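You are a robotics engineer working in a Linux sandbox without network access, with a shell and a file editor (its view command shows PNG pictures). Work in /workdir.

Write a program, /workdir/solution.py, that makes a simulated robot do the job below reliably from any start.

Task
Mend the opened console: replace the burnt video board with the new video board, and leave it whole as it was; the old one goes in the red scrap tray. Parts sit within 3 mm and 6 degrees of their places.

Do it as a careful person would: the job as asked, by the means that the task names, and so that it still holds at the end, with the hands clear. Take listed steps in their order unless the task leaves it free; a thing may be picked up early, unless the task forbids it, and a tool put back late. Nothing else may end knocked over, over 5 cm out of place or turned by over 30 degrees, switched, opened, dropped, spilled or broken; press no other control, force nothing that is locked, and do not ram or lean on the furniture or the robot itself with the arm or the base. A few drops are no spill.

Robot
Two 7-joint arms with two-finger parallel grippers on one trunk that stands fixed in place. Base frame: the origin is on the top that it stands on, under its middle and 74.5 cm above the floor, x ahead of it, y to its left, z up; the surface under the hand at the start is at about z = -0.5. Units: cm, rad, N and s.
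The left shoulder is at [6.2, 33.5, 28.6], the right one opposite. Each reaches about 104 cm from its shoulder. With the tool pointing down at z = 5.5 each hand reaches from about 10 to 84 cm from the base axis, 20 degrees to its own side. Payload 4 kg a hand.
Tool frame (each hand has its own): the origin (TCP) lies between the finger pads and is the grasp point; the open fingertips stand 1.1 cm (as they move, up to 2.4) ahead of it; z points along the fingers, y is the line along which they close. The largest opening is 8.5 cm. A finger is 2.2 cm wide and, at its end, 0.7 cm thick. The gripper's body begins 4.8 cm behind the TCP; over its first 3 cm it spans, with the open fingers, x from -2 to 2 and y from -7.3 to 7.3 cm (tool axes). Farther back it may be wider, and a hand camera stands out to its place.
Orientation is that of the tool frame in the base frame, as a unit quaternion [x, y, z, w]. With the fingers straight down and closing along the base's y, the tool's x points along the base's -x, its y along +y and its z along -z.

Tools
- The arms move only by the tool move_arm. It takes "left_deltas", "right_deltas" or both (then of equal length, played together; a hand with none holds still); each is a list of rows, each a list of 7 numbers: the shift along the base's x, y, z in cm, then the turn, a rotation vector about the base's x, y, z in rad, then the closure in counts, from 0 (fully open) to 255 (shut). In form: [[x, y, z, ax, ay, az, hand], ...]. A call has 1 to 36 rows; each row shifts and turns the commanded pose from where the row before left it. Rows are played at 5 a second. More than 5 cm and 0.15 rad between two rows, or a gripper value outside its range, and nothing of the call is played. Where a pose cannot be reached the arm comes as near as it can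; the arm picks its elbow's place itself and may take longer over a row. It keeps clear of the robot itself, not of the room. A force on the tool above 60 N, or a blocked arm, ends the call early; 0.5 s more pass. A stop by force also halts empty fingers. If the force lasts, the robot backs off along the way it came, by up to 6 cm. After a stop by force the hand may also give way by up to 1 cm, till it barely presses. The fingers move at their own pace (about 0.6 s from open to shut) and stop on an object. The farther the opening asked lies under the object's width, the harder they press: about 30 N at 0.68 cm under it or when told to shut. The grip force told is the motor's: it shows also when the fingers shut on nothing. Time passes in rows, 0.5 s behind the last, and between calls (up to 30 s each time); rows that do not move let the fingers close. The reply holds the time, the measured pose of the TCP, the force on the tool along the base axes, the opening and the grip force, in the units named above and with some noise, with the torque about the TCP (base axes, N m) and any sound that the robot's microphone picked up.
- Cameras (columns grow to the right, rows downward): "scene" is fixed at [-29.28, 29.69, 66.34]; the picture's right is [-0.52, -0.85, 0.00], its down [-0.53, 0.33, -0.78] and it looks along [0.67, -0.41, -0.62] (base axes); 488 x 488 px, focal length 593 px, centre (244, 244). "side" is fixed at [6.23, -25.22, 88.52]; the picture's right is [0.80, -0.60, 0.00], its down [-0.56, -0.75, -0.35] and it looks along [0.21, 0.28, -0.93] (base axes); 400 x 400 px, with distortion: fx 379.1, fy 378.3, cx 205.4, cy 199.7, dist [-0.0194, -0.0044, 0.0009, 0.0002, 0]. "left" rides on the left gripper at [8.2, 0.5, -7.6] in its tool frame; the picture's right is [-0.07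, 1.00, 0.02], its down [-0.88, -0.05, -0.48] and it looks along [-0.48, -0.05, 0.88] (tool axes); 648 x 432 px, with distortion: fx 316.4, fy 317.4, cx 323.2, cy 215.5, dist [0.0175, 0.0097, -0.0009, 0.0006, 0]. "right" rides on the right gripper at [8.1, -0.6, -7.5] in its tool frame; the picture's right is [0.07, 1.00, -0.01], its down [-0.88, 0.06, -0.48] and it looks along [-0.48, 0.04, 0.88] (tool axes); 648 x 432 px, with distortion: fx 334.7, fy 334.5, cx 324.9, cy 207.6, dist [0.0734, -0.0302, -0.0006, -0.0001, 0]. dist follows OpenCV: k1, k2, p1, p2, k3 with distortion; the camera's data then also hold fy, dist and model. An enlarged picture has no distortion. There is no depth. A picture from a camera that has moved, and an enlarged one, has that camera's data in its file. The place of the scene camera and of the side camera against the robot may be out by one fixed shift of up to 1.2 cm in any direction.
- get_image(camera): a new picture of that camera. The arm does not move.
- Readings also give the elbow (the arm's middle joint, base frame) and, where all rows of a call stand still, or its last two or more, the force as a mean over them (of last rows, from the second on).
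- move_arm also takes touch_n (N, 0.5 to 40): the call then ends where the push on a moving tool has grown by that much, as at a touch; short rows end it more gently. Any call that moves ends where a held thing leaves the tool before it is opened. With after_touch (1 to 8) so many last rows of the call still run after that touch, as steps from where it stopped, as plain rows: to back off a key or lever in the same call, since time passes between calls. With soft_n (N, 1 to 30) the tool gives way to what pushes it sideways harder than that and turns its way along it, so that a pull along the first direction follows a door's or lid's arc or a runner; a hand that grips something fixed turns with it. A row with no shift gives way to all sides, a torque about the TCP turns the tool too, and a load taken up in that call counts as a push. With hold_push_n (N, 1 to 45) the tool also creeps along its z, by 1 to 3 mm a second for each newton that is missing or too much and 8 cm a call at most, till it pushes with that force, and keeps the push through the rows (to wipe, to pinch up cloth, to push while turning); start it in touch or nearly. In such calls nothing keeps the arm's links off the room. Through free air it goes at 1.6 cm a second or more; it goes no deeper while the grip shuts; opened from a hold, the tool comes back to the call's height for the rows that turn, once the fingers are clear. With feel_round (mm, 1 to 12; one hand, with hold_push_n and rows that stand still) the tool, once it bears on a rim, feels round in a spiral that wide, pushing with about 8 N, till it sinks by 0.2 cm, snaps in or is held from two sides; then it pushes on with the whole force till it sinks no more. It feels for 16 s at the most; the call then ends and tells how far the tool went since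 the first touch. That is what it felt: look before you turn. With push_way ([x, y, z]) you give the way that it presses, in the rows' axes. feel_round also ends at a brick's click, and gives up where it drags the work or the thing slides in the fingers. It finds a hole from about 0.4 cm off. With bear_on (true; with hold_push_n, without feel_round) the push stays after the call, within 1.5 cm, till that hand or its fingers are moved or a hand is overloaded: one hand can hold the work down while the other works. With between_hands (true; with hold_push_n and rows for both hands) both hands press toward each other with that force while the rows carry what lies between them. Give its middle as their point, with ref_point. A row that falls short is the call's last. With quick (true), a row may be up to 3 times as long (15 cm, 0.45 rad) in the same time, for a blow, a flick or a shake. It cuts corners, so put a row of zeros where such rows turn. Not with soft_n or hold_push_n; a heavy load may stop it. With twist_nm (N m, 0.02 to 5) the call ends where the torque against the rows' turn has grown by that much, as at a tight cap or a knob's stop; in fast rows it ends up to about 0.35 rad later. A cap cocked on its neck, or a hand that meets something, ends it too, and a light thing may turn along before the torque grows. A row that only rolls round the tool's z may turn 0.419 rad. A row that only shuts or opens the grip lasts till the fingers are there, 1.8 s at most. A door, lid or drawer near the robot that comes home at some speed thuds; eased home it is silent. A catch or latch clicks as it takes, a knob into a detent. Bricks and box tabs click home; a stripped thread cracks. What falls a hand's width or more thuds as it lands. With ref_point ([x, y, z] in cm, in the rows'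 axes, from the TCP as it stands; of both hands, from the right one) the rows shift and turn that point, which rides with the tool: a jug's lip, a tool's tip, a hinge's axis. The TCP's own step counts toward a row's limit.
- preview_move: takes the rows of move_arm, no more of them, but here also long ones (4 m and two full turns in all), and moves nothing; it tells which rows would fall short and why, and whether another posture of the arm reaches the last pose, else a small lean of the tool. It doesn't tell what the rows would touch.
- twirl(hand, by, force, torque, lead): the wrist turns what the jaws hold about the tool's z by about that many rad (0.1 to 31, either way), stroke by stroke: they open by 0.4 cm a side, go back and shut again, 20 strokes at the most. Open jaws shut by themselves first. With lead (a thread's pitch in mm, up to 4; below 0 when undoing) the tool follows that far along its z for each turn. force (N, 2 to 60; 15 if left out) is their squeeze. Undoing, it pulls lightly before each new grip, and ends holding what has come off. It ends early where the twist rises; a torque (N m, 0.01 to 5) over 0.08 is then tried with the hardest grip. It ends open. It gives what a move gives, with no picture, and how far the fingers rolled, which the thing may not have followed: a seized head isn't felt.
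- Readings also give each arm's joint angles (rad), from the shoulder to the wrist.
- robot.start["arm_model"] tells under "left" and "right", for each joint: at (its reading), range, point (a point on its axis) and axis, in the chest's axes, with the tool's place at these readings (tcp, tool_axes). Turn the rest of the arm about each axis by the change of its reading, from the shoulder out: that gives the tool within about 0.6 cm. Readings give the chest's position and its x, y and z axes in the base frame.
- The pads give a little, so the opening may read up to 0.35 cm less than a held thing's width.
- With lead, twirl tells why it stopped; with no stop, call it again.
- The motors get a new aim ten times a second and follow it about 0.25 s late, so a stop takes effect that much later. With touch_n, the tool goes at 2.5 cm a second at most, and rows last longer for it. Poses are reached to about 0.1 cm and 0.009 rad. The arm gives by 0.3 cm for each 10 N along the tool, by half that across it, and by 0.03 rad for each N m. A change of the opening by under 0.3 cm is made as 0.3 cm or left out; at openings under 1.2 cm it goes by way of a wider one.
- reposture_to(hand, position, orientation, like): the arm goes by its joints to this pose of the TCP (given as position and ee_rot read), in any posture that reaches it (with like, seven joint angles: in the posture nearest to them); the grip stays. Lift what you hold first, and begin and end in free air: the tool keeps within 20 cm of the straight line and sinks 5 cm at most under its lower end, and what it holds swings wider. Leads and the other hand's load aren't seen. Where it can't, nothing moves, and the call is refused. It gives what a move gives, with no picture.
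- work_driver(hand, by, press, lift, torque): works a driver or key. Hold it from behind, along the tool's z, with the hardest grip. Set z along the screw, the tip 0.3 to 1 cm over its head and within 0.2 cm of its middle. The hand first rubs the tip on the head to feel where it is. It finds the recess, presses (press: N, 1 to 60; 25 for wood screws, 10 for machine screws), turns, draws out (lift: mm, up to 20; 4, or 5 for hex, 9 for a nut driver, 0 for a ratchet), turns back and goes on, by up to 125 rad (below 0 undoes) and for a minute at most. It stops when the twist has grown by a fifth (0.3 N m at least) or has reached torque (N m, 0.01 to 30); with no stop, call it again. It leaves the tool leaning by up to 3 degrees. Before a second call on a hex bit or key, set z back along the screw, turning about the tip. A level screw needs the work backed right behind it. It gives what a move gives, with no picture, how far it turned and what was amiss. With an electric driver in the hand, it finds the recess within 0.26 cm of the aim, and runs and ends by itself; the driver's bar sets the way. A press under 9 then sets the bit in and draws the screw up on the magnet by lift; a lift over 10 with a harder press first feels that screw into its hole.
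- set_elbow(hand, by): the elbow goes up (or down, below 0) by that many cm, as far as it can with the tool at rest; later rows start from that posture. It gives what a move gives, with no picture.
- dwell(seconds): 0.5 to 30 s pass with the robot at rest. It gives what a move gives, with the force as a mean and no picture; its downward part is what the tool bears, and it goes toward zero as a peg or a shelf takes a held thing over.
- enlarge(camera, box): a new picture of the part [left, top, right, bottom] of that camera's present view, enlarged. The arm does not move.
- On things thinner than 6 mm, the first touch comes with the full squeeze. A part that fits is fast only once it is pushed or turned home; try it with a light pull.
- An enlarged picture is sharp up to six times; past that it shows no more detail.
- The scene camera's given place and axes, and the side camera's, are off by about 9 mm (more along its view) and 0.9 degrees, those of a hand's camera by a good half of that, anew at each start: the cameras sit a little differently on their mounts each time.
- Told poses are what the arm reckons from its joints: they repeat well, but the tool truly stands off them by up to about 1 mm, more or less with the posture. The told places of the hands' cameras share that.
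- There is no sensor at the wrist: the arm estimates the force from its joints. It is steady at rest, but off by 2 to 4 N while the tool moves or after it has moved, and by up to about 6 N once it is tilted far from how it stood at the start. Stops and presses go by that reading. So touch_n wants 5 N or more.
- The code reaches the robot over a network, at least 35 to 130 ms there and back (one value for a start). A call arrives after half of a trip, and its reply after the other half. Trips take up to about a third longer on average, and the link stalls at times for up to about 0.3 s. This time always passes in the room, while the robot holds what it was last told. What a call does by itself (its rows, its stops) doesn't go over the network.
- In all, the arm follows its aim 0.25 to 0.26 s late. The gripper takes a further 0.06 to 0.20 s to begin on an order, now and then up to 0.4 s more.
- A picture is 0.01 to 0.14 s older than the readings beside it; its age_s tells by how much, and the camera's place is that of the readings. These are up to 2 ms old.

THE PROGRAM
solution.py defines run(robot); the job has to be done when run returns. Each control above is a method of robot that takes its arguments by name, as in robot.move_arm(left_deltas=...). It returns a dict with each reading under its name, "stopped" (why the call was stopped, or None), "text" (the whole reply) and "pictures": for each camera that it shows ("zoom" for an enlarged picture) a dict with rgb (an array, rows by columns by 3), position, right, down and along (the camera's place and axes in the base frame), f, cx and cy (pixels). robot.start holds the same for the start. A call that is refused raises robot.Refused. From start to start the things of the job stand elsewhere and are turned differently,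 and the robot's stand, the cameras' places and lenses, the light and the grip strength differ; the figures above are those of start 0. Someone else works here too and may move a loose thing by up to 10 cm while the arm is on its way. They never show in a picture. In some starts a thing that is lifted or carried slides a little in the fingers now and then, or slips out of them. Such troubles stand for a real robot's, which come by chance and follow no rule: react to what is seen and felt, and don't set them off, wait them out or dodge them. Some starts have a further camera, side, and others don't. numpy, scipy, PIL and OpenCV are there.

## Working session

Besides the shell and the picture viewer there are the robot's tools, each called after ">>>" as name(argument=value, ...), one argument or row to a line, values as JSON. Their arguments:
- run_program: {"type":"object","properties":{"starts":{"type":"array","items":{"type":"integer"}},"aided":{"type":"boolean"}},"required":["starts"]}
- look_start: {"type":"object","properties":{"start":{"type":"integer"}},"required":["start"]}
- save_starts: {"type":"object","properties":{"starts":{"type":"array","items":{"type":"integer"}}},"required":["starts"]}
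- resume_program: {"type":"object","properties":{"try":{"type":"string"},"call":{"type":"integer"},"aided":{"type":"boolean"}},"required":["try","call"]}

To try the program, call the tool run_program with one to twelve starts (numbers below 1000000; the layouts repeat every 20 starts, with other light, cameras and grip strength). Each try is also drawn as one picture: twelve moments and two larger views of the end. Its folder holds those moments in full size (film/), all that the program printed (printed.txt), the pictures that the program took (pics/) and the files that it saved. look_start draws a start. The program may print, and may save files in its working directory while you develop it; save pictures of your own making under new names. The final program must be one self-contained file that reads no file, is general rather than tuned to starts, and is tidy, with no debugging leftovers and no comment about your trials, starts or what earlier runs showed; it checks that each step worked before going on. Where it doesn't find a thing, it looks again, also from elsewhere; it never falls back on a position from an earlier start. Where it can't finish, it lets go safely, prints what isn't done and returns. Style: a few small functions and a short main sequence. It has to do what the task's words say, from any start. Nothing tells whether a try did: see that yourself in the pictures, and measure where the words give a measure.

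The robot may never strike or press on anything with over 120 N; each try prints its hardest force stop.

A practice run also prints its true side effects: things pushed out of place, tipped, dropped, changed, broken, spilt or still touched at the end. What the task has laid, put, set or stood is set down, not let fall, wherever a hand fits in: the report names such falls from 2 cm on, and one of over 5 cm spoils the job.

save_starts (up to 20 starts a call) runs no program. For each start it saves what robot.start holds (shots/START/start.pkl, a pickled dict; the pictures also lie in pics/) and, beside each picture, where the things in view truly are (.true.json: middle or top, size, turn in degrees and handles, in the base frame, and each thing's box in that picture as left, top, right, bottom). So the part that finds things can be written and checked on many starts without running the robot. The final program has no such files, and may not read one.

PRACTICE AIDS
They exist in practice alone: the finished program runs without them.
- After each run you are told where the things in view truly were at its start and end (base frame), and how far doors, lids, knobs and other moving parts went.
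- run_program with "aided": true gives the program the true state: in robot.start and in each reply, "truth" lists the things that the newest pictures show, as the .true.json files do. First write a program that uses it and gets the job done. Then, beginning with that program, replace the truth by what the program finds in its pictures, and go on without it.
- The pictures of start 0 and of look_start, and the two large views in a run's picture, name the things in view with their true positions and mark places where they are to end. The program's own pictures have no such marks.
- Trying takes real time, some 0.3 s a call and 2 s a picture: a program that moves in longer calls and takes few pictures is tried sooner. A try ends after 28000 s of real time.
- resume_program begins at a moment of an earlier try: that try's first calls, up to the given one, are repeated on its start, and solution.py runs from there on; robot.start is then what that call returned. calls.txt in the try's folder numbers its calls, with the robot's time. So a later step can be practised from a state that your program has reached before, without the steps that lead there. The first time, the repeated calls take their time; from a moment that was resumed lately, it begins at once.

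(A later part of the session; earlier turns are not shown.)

View /tmp/m0.png

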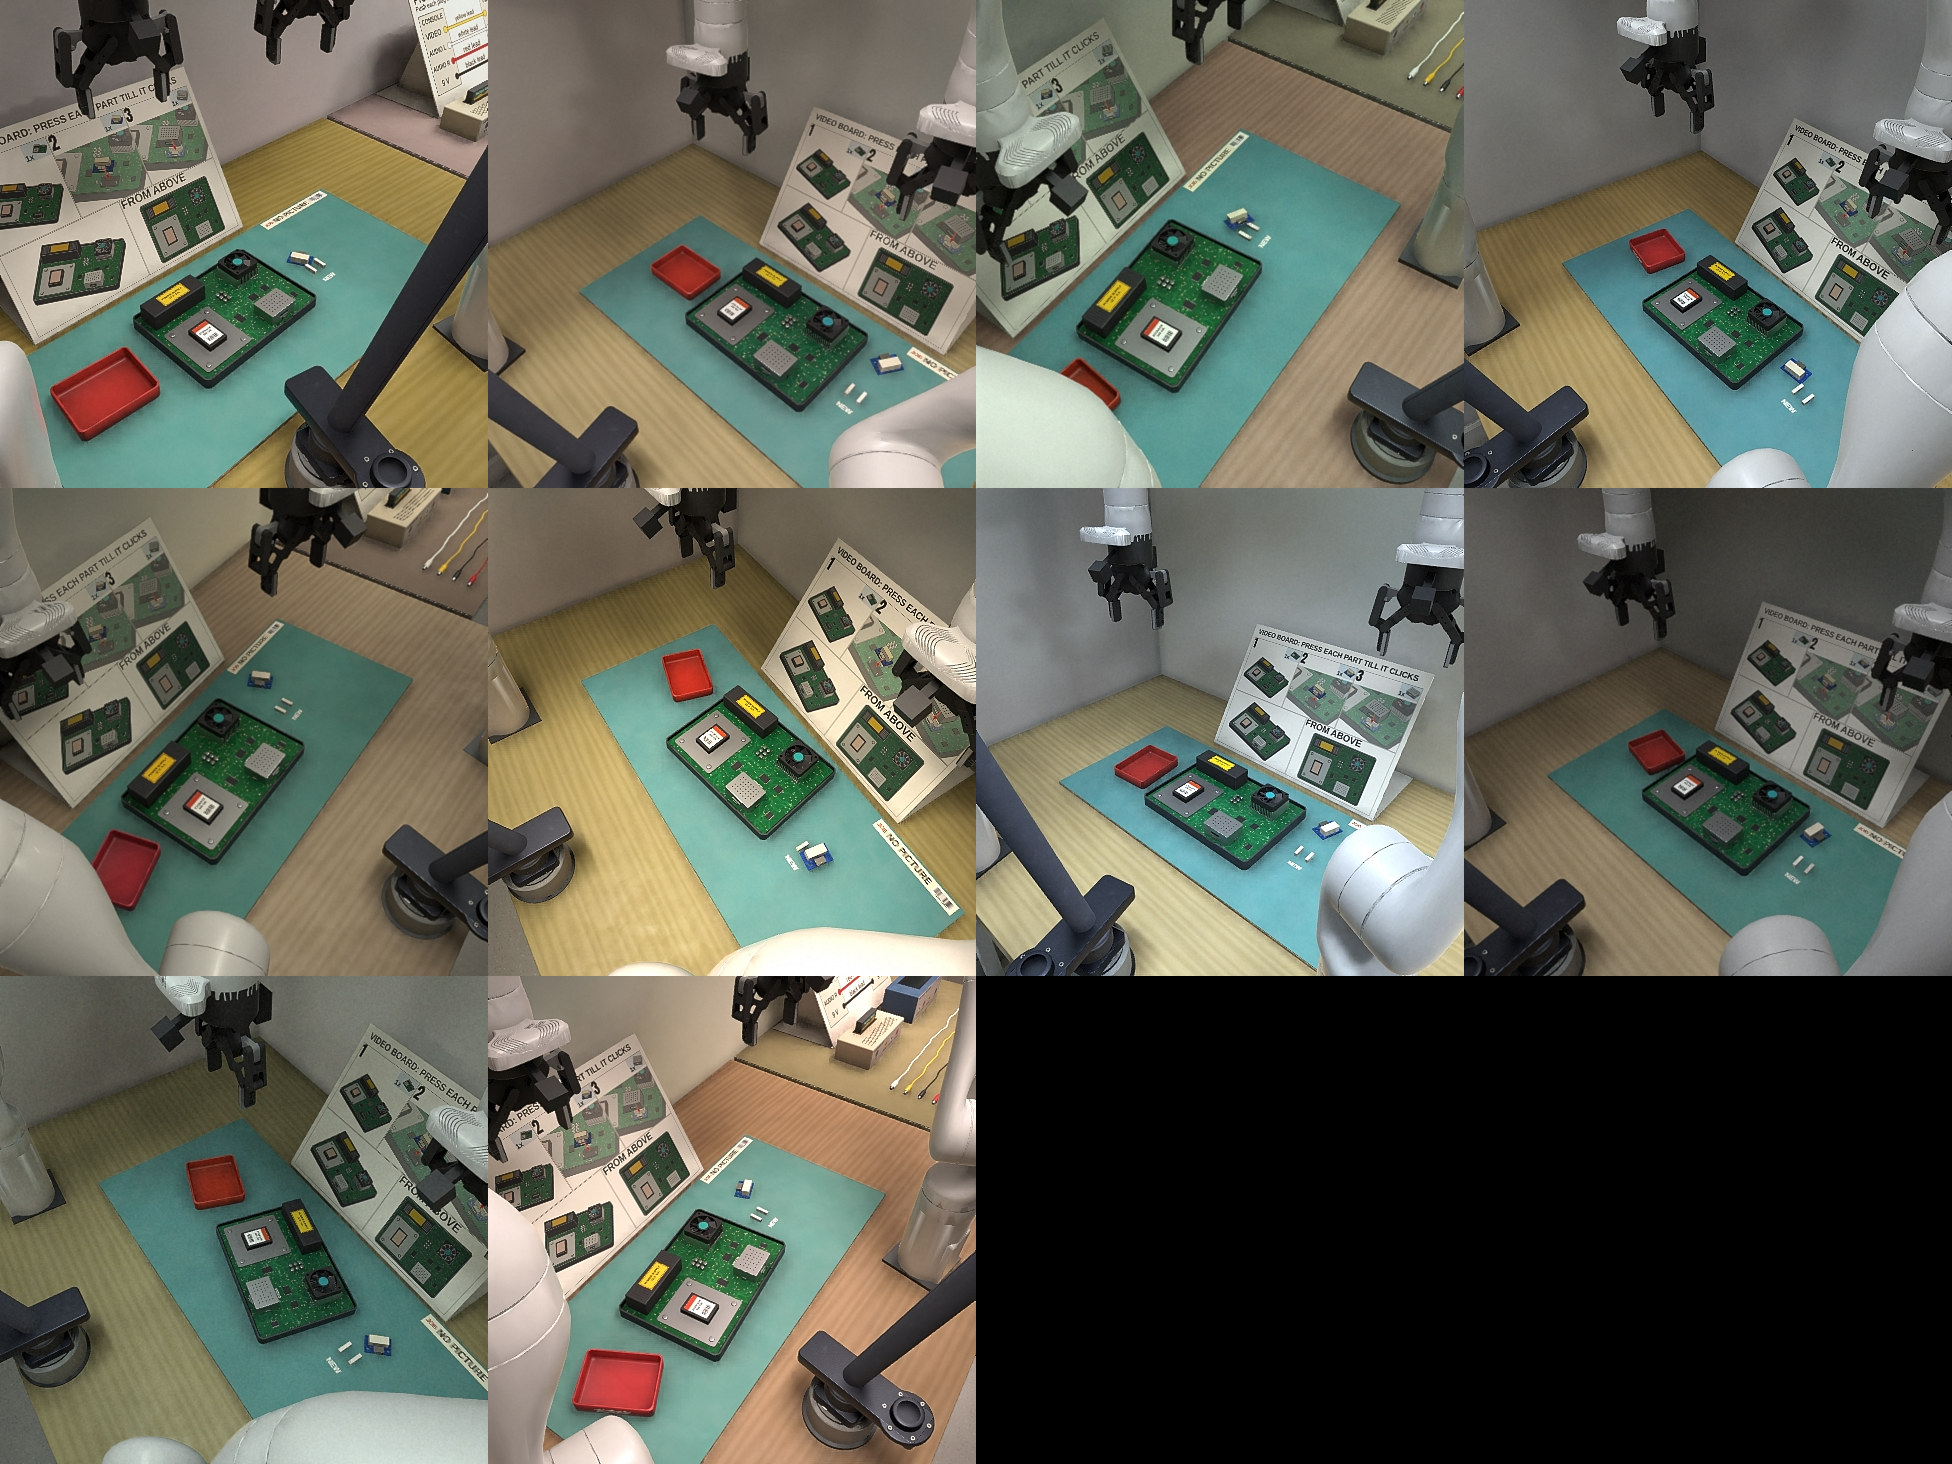

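View /tmp/m1.png

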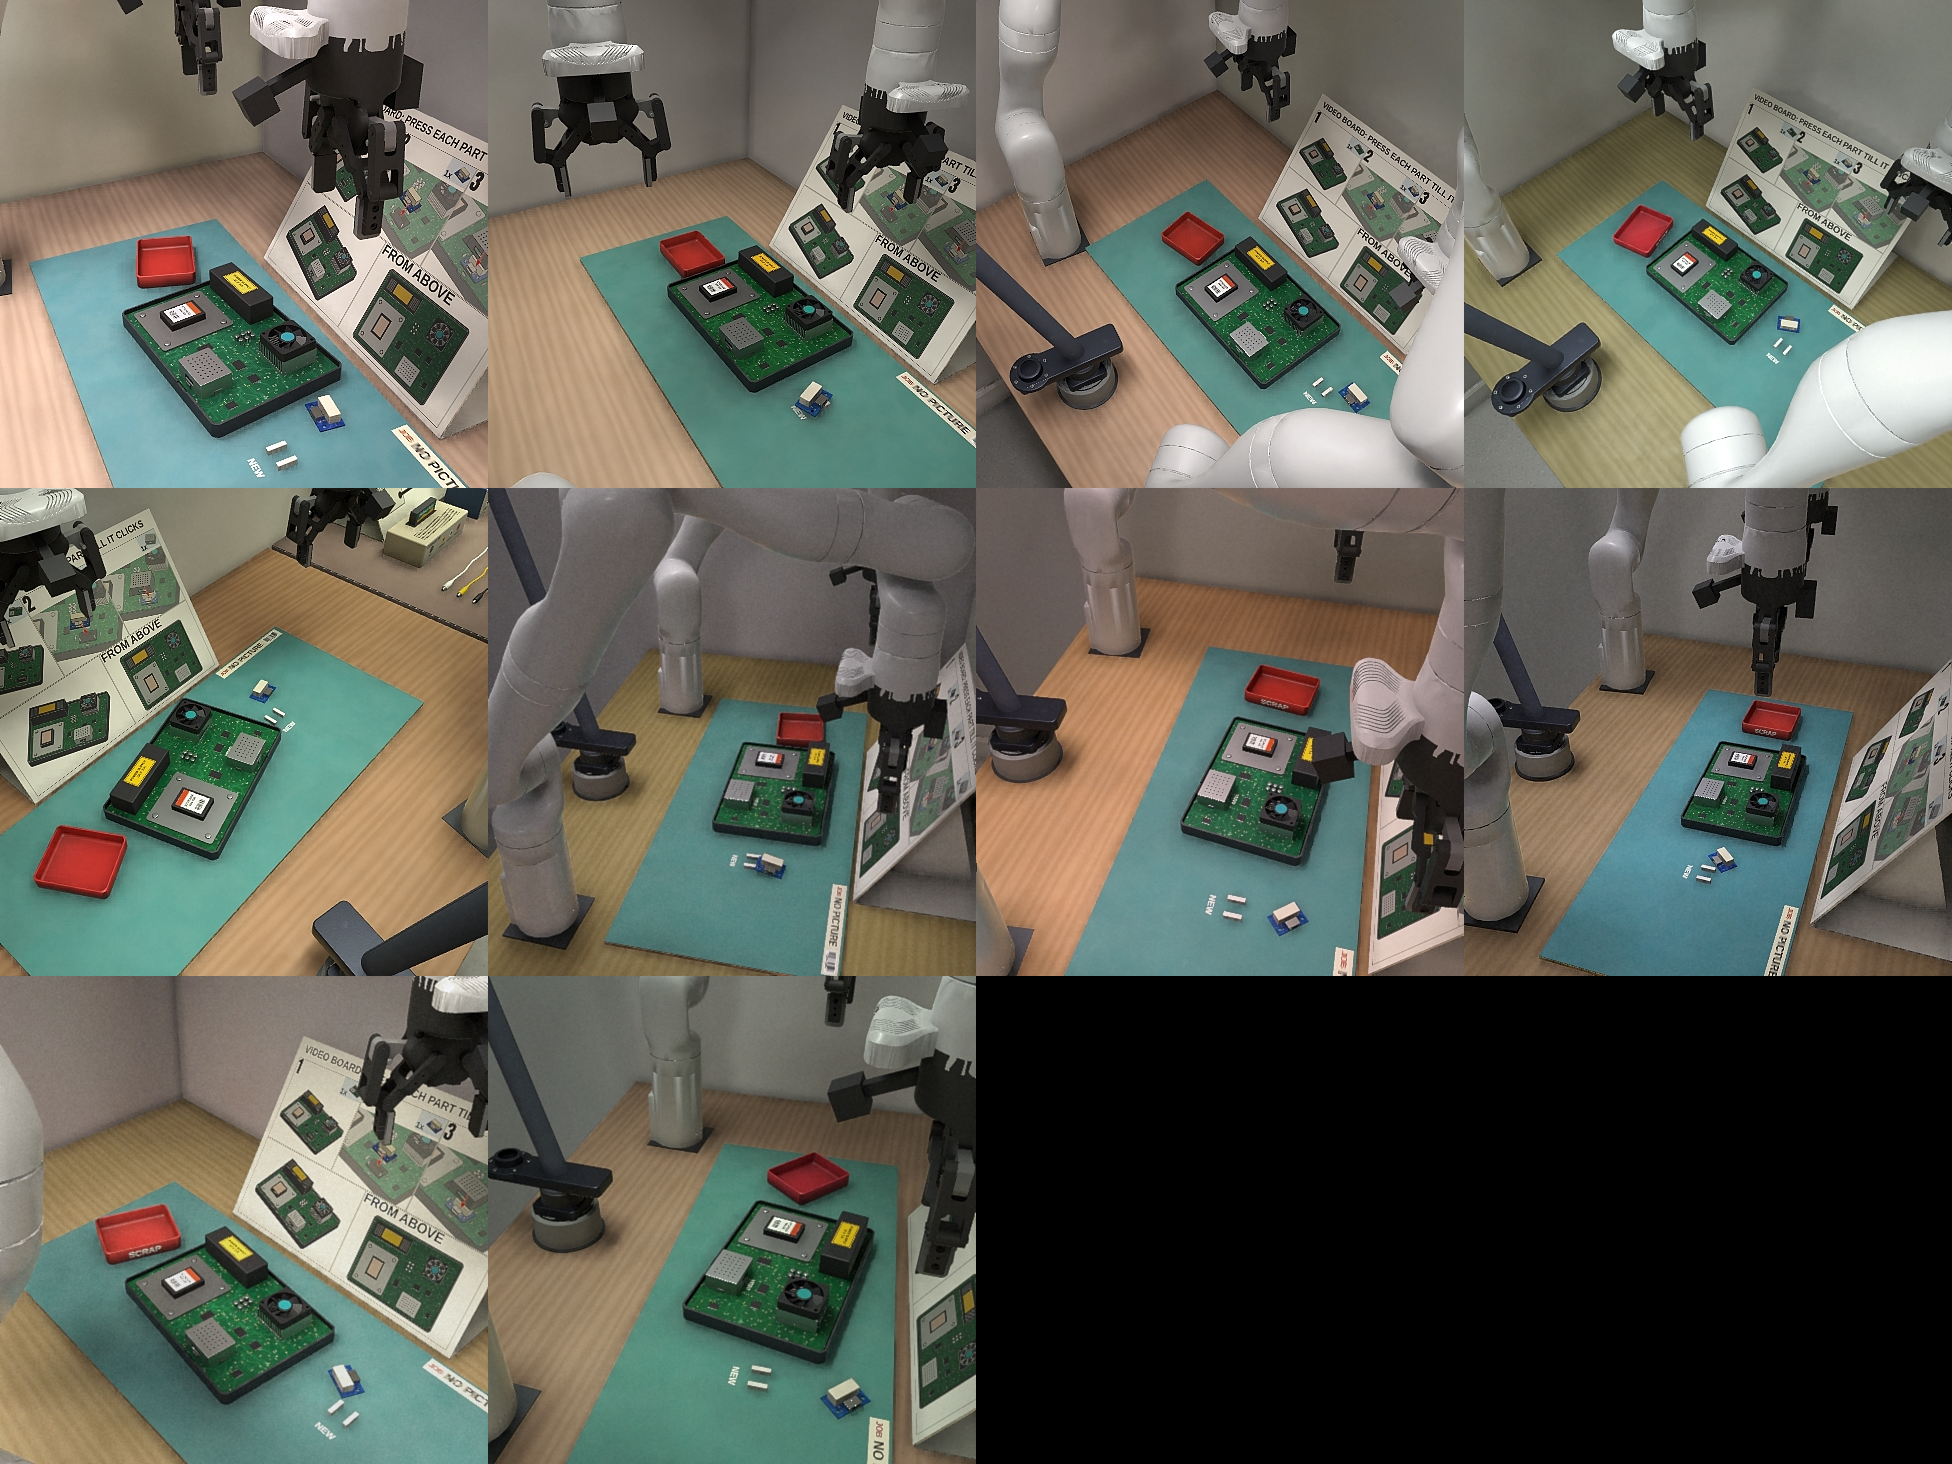

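```bash
cd /workdir && mkdir -p dev && cat > dev/lib.py <<'E'
import numpy as np, cv2, pickle
from scipy.spatial.transform import Rotation as Rot
DOWN = np.diag([-1.0, 1.0, -1.0])
def Rz(a): return Rot.from_rotvec([0,0,a]).as_matrix()
def down(yaw, pitch=0.0):
    return Rz(yaw) @ Rot.from_rotvec([0,pitch,0]).as_matrix() @ DOWN
def counts(w): return float(np.clip(255*(1-w/8.5),0,255))
class Arm:
    def __init__(s, robot, side):
        s.r=robot; s.side=side; s.last=robot.start
        s.p,s.R=s.measured(); s.g=counts(s.last[side+'_width']) if s.last[side+'_grasp_force']<3 else 255
        if s.g<3: s.g=0
    def measured(s):
        return np.array(s.last[s.side+'_position'],float), Rot.from_quat(s.last[s.side+'_ee_rot']).as_matrix()
    def rows(s,p,R,g,step=4.5,turn=0.14):
        d=np.array(p,float)-s.p; rv=Rot.from_matrix(R@s.R.T).as_rotvec()
        n=int(max(1,np.ceil(np.linalg.norm(d)/step),np.ceil(np.linalg.norm(rv)/turn)))
        return [[*(d/n),*(rv/n),g] for _ in range(n)]
    def go(s,p=None,R=None,g=None,step=4.5,still=0,tag='',**kw):
        p=s.p if p is None else np.array(p,float); R=s.R if R is None else R; g=s.g if g is None else g
        rows=s.rows(p,R,g,step)+[[0]*6+[g]]*still
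        rows=[[float(x) for x in r] for r in rows]
        for i in range(0,len(rows),36):
            s.last=s.r.move_arm(**{s.side+'_deltas':rows[i:i+36]},**kw)
            if s.last['stopped']: break
        s.g=g
        s.p,s.R=s.measured()
        L=s.last
        print(tag,s.side,'t',L['time_s'],'aim',np.round(p,2),'at',s.p,'rerr',np.round(Rot.from_matrix(R@s.R.T).as_rotvec(),3),'F',L[s.side+'_force'],'T',L[s.side+'_wrist_torque'],'w',L[s.side+'_width'],'gf',L[s.side+'_grasp_force'],'j7',L[s.side+'_joint angles'][6],'stop',L['stopped'],[l for l in L['text'].split('\n') if not l.startswith(('left_','right_','chest','time_s'))])
        return s.last
def truth(d,name):
    for t in d['truth']:
        if t['name']==name and 'centre' in t: return t
N=[0]
def save(d,tag):
    N[0]+=1
    pickle.dump(dict(d),open(f'{N[0]:02d}_{tag}.pkl','wb'))
E
cat > dev/e1.py <<'E'
def run(robot):
    st=robot.start
    print(st['truth'])
    can=truth(st,'steel shield can'); nb=truth(st,'new video board'); lf=truth(st,'video board leaflet')
    A=Arm(robot,'right'); B=Arm(robot,'left')
    for box in ([150,100,480,320],[150,210,400,380],[270,230,420,330],[170,260,290,370],[380,200,560,320]):
        d=robot.enlarge(camera='left',box=box); print(d['text'],{k:{a:(b if a!='rgb' else b.shape) for a,b in v.items()} for k,v in d['pictures'].items()})
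    B.go(B.p+[0,25,0])
    print(B.last['text'], B.last['pictures'].keys(), B.last.keys())
    for t in (can,nb):
        c=np.array(t['centre']); yaw=np.radians(can['yaw']+90)
        for dy,pitch in ((0,0),(0,0.5),(-np.pi/2,0),(-np.pi/2,-0.5)):
            R=down(yaw+dy,pitch)
            look=R@np.array([-0.48,0,0.88])
            cam=c-look*17
            p=cam-R@np.array([8.1,0,-7.5])
            if p[2]<7: cam=c-look*(17+(7-p[2])/-look[2]); p=cam-R@np.array([8.1,0,-7.5])
            A.go(p,R)
            d=robot.get_image(camera='right'); save(d,'full')
            d=robot.enlarge(camera='right',box=[324-108,216-72,324+108,216+72]); save(d,'zoom')
        A.go(A.p+[0,0,5],down(0))
E
cat dev/lib.py dev/e1.py > solution.py
```

```text
(no output)
```

>>> run_program(
  starts=[0],
  aided=true,
)

```text
start 0: the program ran to its end; ended at 26 s after 32 calls; force stops 0; side effects: none; picture: runs/002_start0/film.png
truly, at the start (base frame, cm): new video board middle [34.1, -19.4, 0.9], turned 41.0 degrees; steel shield can middle [24.6, -7.9, 2.8], turned -75.0 degrees; red scrap tray top [23.5, 19.2, 0.7], turned -81.0 degrees; video board leaflet middle [52.1, 6.6, 12.7], turned -77.0 degrees; opened console middle [28.7, -1.9, 2.5], turned -75.0 degrees; teal job board middle [26.6, -5.2, 0.2], turned -77.0 degrees; red scrap tray middle [23.5, 19.2, 1.5], turned 99.0 degrees
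truly, at the end (base frame, cm): new video board middle [34.1, -19.4, 0.9], turned 41.0 degrees; steel shield can middle [24.6, -7.9, 2.8], turned -75.0 degrees; red scrap tray top [23.5, 19.2, 0.7], turned -81.0 degrees; teal job board middle [26.6, -5.2, 0.2], turned -77.0 degrees; opened console middle [28.7, -1.9, 2.5], turned -75.0 degrees; video board leaflet middle [52.1, 6.6, 12.7], turned -77.0 degrees; red scrap tray middle [23.5, 19.2, 1.5], turned 99.0 degrees
, trunk or arm so far: 37 N', 'stops so far: 1']
 right t 11.6 aim [24.58 -7.84 10.26] at [24.61 -7.89 10.26] rerr [ 0.005 -0.004  0.008] F [0.6, 0.3, 2.0] T [-0.04, 0.09, 0.09] w 8.51 gf 0.1 j7 0.627 stop None ["right joints allow a turn about the tool's z of: [5.061, -3.491]", 'hardest press of base, trunk or arm so far: 37 N', 'stops so far: 1']
 right t 13.1 aim [23.66 -4.39  9.32] at [23.61 -4.48  9.22] rerr [ 0.003  0.002 -0.001] F [0.2, -1.4, 1.4] T [0.32, -0.01, 0.14] w 8.51 gf 0.0 j7 0.243 stop None ["right joints allow a turn about the tool's z of: [3.84, -3.665]", 'hardest press of base, trunk or arm so far: 37 N', 'stops so far: 1']
 right t 15.7 aim [23.61 -4.48 14.22] at [23.59 -4.47 14.26] rerr [-0.002  0.    -0.002] F [1.6, -1.2, 0.2] T [0.05, 0.23, -0.02] w 8.51 gf 0.1 j7 1.719 stop None ["right joints allow a turn about the tool's z of: [6.109, -2.269]", 'hardest press of base, trunk or arm so far: 37 N', 'stops so far: 1']
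 right t 17.4 aim [ 34.04 -19.42   8.36] at [ 34.05 -19.43   8.29] rerr [ 0.001 -0.006  0.001] F [0.9, -0.2, 1.3] T [0.06, 0.28, 0.07] w 8.51 gf 0.1 j7 2.309 stop None ["right joints allow a turn about the tool's z of: [6.283, -1.396]", 'hardest press of base, trunk or arm so far: 37 N', 'stops so far: 1']
 right t 18.9 aim [ 37.5  -18.49   7.48] at [ 37.44 -18.5    7.54] rerr [-0.003  0.002  0.002] F [1.6, -2.4, -1.3] T [0.1, 0.43, -0.12] w 8.51 gf 0.0 j7 2.588 stop None ["right joints allow a turn about the tool's z of: [6.283, -1.222]", 'hardest press of base, trunk or arm so far: 37 N', 'stops so far: 1']
 right t 22.0 aim [ 34.08 -19.34   8.36] at [ 34.18 -19.28   8.41] rerr [ 0.001 -0.006 -0.004] F [1.8, -0.5, -1.4] T [0.02, 0.25, -0.03] w 8.51 gf 0.0 j7 1.176 stop None ["right joints allow a turn about the tool's z of: [5.76, -2.967]", 'hardest press of base, trunk or arm so far: 37 N', 'stops so far: 1']
 right t 23.5 aim [ 33.16 -15.89   7.42] at [ 33.14 -15.85   7.34] rerr [-0.005  0.004  0.003] F [-0.3, 0.8, 1.6] T [0.06, 0.06, 0.12] w 8.51 gf 0.0 j7 0.522 stop None ["right joints allow a turn about the tool's z of: [5.061, -3.316]", 'hardest press of base, trunk or arm so far: 37 N', 'stops so far: 1']
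 right t 26.3 aim [ 33.14 -15.85  12.34] at [ 33.16 -15.9   12.36] rerr [ 0.     0.002 -0.004] F [-0.4, -1.8, 0.9] T [0.24, -0.01, -0.06] w 8.51 gf 0.0 j7 2.089 stop None ["right joints allow a turn about the tool's z of: [6.283, -1.92]", 'hardest press of base, trunk or arm so far: 37 N', 'stops so far: 1']
```

```bash
cd /workdir; ls -R runs/002_start0; cut -c1-1800 runs/002_start0/printed.txt | grep -v '^left_\|^right_\|^chest' | head -40; cat runs/002_start0/calls.txt | cut -c1-200
```

```text
runs/002_start0:
01_full.pkl
02_zoom.pkl
03_full.pkl
04_zoom.pkl
05_full.pkl
06_zoom.pkl
07_full.pkl
08_zoom.pkl
09_full.pkl
10_zoom.pkl
11_full.pkl
12_zoom.pkl
13_full.pkl
14_zoom.pkl
15_full.pkl
16_zoom.pkl
calls.txt
film
film.png
pics
printed.txt
solution.py

runs/002_start0/film:
00_0s.png
01_0s.png
02_7s.png
03_7s.png
04_13s.png
05_13s.png
06_19s.png
07_19s.png
08_26s.png
09_26s.png
10_26s.png
11_26s.png

runs/002_start0/pics:
000_left.json
000_left.png
000_right.json
000_right.png
000_scene.json
000_scene.png
000_side.json
000_side.png
001_zoom.json
001_zoom.png
002_zoom.json
002_zoom.png
003_zoom.json
003_zoom.png
004_zoom.json
004_zoom.png
005_zoom.json
005_zoom.png
009_right.json
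009_right.png
010_zoom.json
010_zoom.png
012_right.json
012_right.png
013_zoom.json
013_zoom.png
015_right.json
015_right.png
016_zoom.json
016_zoom.png
019_right.json
019_right.png
020_zoom.json
020_zoom.png
023_right.json
023_right.png
024_zoom.json
024_zoom.png
027_right.json
027_right.png
028_zoom.json
028_zoom.png
030_right.json
030_right.png
031_zoom.json
031_zoom.png
033_right.json
033_right.png
034_zoom.json
034_zoom.png
[{'name': 'new video board', 'centre': [34.1, -19.4, 0.9], 'size': [4.1, 2.8, 1.3], 'yaw': 41.0, 'tilt': 0, 'foot_top_z': [0.2, 1.6]}, {'name': 'steel shield can', 'centre': [24.6, -7.9, 2.8], 'size': [5.1, 3.9, 2.0], 'yaw': -75.0, 'tilt': 0, 'foot_top_z': [1.8, 3.8]}, {'name': 'red scrap tray', 'top': [23.5, 19.2, 0.7], 'size': [11.1, 8.4], 'yaw': -81.0}, {'name': 'video board leaflet', 'centre': [52.1, 6.6, 12.7], 'size': [42.0, 19.3, 26.5], 'yaw': -77.0, 'tilt': 0, 'foot_top_z': [-0.5, 26.0]}, {'name': 'opened console', 'centre': [28.7, -1.9, 2.5], 'size': [23.4, 16.8, 4.6], 'yaw': -75.0, 'tilt': 0, 'foot_top_z': [0.2, 4.8]}, {'name': 'teal job board', 'centre': [26.6, -5.2, 0.2], 'size': [70.5, 32.7, 1.6], 'yaw': -77.0, 'tilt': 0, 'foot_top_z': [-0.5, 1.0]}, {'name': 'red scrap tray', 'centre': [23.5, 19.2, 1.5], 'size': [11.7, 9.0, 2.5], 'yaw': 99.0, 'tilt': 0, 'foot_top_z': [0.2, 2.7]}]
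1.97 times; it has an f, cx and cy of its own {'zoom': {'position': array([28.92,  7.49, 42.01]), 'right': array([ 0.0673,  0.9976, -0.0157]), 'down': array([ 0.8765, -0.0516,  0.4787]), 'along': array([ 0.4767, -0.046 , -0.8778]), 'f': 624.6, 'cx': 340.1, 'cy': 228.5, 'age_s': 0.029, 'rgb': (436, 648, 3)}}
2.59 times; it has an f, cx and cy of its own {'zoom': {'position': array([28.93,  7.49, 42.01]), 'right': array([ 0.0672,  0.9976, -0.0157]), 'down': array([ 0.8765, -0.0515,  0.4787]), 'along': array([ 0.4768, -0.0459, -0.8778]), 'f': 818.0, 'cx': 447.6, 'cy': 14.1, 'age_s': 0.036, 'rgb': (436, 648, 3)}}
4.32 times; it has an f, cx and cy of its own {'zoom': {'position': array([28.93,  7.5 , 42.01]), 'right': array([ 0.0671,  0.9976, -0.0157]), 'down': array([ 0.8765, -0.0515,  0.4787]), 'along': array([ 0.4767, -0.0458, -0.8778]), 'f': 1368.4, 'cx': 230.0, 'cy': -59.7, 'age_s': 0.019, 'rgb': (436, 648, 3)}}
3.99 times; it has an f, cx and cy of its own {'zoom': {'position': array([28.92,  7.5 , 42.01]), 'right': array([ 0.0671,  0.9976, -0.0157]), 'down': array([ 0.8765, -0.0515,  0.4786]), 'along': array([ 0.4767, -0.0458, -0.8779]), 'f': 1263.3, 'cx': 694.6, 'cy': -176.6, 'age_s': 0.036, 'rgb': (436, 648, 3)}}
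3.65 times; it has an f, cx and cy of its own {'zoom': {'position': array([28.92,  7.5 , 42.01]), 'right': array([ 0.0671,  0.9976, -0.0157]), 'down': array([ 0.8766, -0.0514,  0.4786]), 'along': array([ 0.4766, -0.0459, -0.8779]), 'f': 1155.7, 'cx': -206.0, 'cy': 56.3, 'age_s': 0.042, 'rgb': (436, 648, 3)}}
 left t 4.8 aim [36.95 32.01 34.51] at [36.93 28.14 34.56] rerr [-0.006  0.008  0.008] F [-0.5, 0.4, -1.4] T [-0.33, 0.04, 0.04] w 8.51 gf 0.0 j7 2.484 stop stopped in row 6 (left hand): the arm was blocked (upper arm on something outside); the commanded pose is now the measured one ["left joints allow a turn about the tool's z of: [1.222, -5.934]", 'the left upper arm leant on something, up to 53 N', 'hardest press of base, trunk or arm so far: 37 N', 'stops so far: 1', 'stopped in row 6 (left hand): the arm was blocked (upper arm on something outside); the commanded pose is now the measured one']
time_s: 4.8
left joints allow a turn about the tool's z of: [1.222, -5.934]
the left upper arm leant on something, up to 53 N
hardest press of base, trunk or arm so far: 37 N
stops so far: 1
stopped in row 6 (left hand): the arm was blocked (upper arm on something outside); the commanded pose is now the measured one dict_keys([]) dict_keys(['stopped', 'text', 'time_s', 'left_position', 'left_ee_rot', 'left_force', 'left_wrist_torque', 'left_width', 'left_grasp_force', 'left_joint angles', 'left_elbow', 'right_position', 'right_ee_rot', 'right_force', 'right_wrist_torque', 'right_width', 'right_grasp_force', 'right_joint angles', 'right_elbow', "left joints allow a turn about the tool's z of", 'the left upper arm leant on something, up to 53 N', 'chest position', 'chest axes', 'hardest press of base, trunk or arm so far', 'stops so far', 'stopped in row 6 (left hand)', 'truth',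 'pictures'])
 right t 7.1 aim [24.54 -7.92 10.26] at [24.48 -7.88 10.32] rerr [-0.002 -0.002  0.003] F [0.3, 0.8, 1.8] T [-0.13, 0.1, -0.06] w 8.51 gf 0.0 j7 1.81 stop None ["right joints allow a turn about the tool's z of: [6.283, -1.92]", 'hardest press of base, trunk or arm so far: 37 N', 'stops so far: 1']
 right t 8.6 aim [28.   -6.99  9.38] at [28.03 -6.94  9.41] rerr [-0.004 -0.002 -0.006] F [-0.2, -1.5, 0.3] T [0.19, 0.05, 0.03] w 8.51 gf 0.1 j7 2.217 stop None ["right joints allow a turn about the tool's z of: [6.283, -1.571]", 'hardest press of base, trunk or arm so far: 37 N', 'stops so far: 1']
 right t 11.6 aim [24.58 -7.84 10.26] at [24.61 -7.89 10.26] rerr [ 0.005 -0.004  0.008] F [0.6, 0.3, 2.0] T [-0.04, 0.09, 0.09] w 8.51 gf 0.1 j7 0.627 stop None ["right joints allow a turn about the tool's z of: [5.061, -3.491]", 'hardest press of base, trunk or arm so far: 37 N', 'stops so far: 1']
 right t 13.1 aim [23.66 -4.39  9.32] at [23.61 -4.48  9.22] rerr [ 0.003  0.002 -0.001] F [0.2, -1.4, 1.4] T [0.32, -0.01, 0.14] w 8.51 gf 0.0 j7 0.243 stop None ["right joints allow a turn about the tool's z of: [3.84, -3.665]", 'hardest press of base, trunk or arm so far: 37 N', 'stops so far: 1']
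 right t 15.7 aim [23.61 -4.48 14.22] at [23.59 -4.47 14.26] rerr [-0.002  0.    -0.002] F [1.6, -1.2, 0.2] T [0.05, 0.23, -0.02] w 8.51 gf 0.1 j7 1.719 stop None ["right joints allow a turn about the tool's z of: [6.109, -2.269]", 'hardest press of base, trunk or arm so far: 37 N', 'stops so far: 1']
 right t 17.4 aim [ 34.04 -19.42   8.36] at [ 34.05 -19.43   8.29] rerr [ 0.001 -0.006  0.001] F [0.9, -0.2, 1.3] T [0.06, 0.28, 0.07] w 8.51 gf 0.1 j7 2.309 stop None ["right joints allow a turn about the tool's z of: [6.283, -1.396]", 'hardest press of base, trunk or arm so far: 37 N', 'stops so far: 1']
 right t 18.9 aim [ 37.5  -18.49   7.48] at [ 37.44 -18.5    7.54] rerr [-0.003  0.002  0.002] F [1.6, -2.4, -1.3] T [0.1, 0.43, -0.12] w 8.51 gf 0.0 j7 2.588 stop None ["right joints allow a turn about the tool's z of: [6.283, -1.222]", 'hardest press of base, trunk or arm so far: 37 N', 'stops so far: 1']
 right t 22.0 aim [ 34.08 -19.34   8.36] at [ 34.18 -19.28   8.41] rerr [ 0.001 -0.006 -0.004] F [1.8, -0.5, -1.4] T [0.02, 0.25, -0.03] w 8.51 gf 0.0 j7 1.176 stop None ["right joints allow a turn about the tool's z of: [5.76, -2.967]", 'hardest press of base, trunk or arm so far: 37 N', 'stops so far: 1']
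 right t 23.5 aim [ 33.16 -15.89   7.42] at [ 33.14 -15.85   7.34] rerr [-0.005  0.004  0.003] F [-0.3, 0.8, 1.6] T [0.06, 0.06, 0.12] w 8.51 gf 0.0 j7 0.522 stop None ["right joints allow a turn about the tool's z of: [5.061, -3.316]", 'hardest press of base, trunk or arm so far: 37 N', 'stops so far: 1']
 right t 26.3 aim [ 33.14 -15.85  12.34] at [ 33.16 -15.9   12.36] rerr [ 0.     0.002 -0.004] F [-0.4, -1.8, 0.9] T [0.24, -0.01, -0.06] w 8.51 gf 0.0 j7 2.089 stop None ["right joints allow a turn about the tool's z of: [6.283, -1.92]", 'hardest press of base, trunk or arm so far: 37 N', 'stops so far: 1']
1 0.1 s enlarge
2 0.1 s enlarge
3 0.1 s enlarge
4 0.2 s enlarge
5 0.2 s enlarge
6 4.8 s move_arm
7 7.1 s move_arm
8 7.2 s get_image
9 7.2 s enlarge
10 8.6 s move_arm
11 8.6 s get_image
12 8.7 s enlarge
13 11.6 s move_arm
14 11.7 s get_image
15 11.7 s enlarge
16 13.1 s move_arm
17 13.1 s get_image
18 13.2 s enlarge
19 15.7 s move_arm
20 17.4 s move_arm
21 17.4 s get_image
22 17.5 s enlarge
23 18.9 s move_arm
24 18.9 s get_image
25 18.9 s enlarge
26 22.0 s move_arm
27 22.0 s get_image
28 22.1 s enlarge
29 23.5 s move_arm
30 23.6 s get_image
31 23.6 s enlarge
32 26.3 s move_arm
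```

View /workdir/runs/002_start0/film.png

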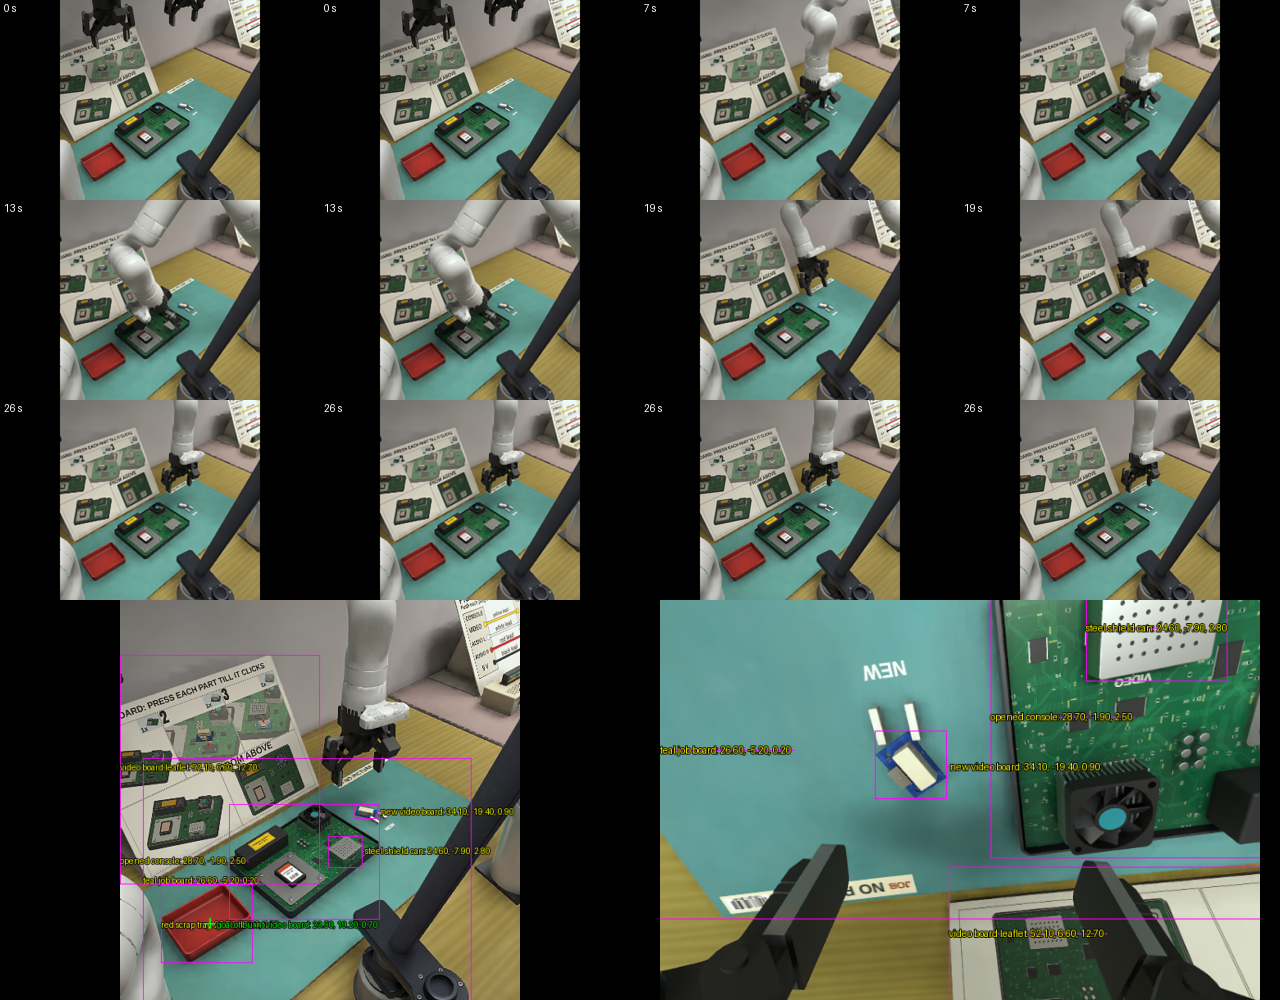

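```bash
cd /workdir && cat > dev/mont.py <<'E'
import sys,cv2,numpy as np
out=sys.argv[1]; cols=int(sys.argv[2]); rot=int(sys.argv[3]); fs=sys.argv[4:]
import os
sc=float(os.environ.get('SC',1))
ims=[]
for f in fs:
    im=cv2.imread(f)
    if rot: im=im[::-1,::-1].copy()
    if sc!=1: im=cv2.resize(im,None,fx=sc,fy=sc,interpolation=cv2.INTER_AREA if sc<1 else cv2.INTER_CUBIC)
    cv2.putText(im,'/'.join(x for x in f.split('/')[-3:] if x not in('pics','runs'))[:-4],(3,14),0,0.45,(0,255,255),1); ims.append(im)
h=max(i.shape[0] for i in ims); w=max(i.shape[1] for i in ims)
rows=(len(ims)+cols-1)//cols
M=np.zeros((rows*h,cols*w,3),np.uint8)
for k,i in enumerate(ims): M[k//cols*h:k//cols*h+i.shape[0],k%cols*w:k%cols*w+i.shape[1]]=i
cv2.imwrite(out,M)
E
P=runs/002_start0/pics; python3 dev/mont.py /tmp/a.png 2 1 $P/00[2345]_zoom.png;  python3 dev/mont.py /tmp/b.png 2 1 $P/0[123]?_zoom.png
```

```text
(no output)
```

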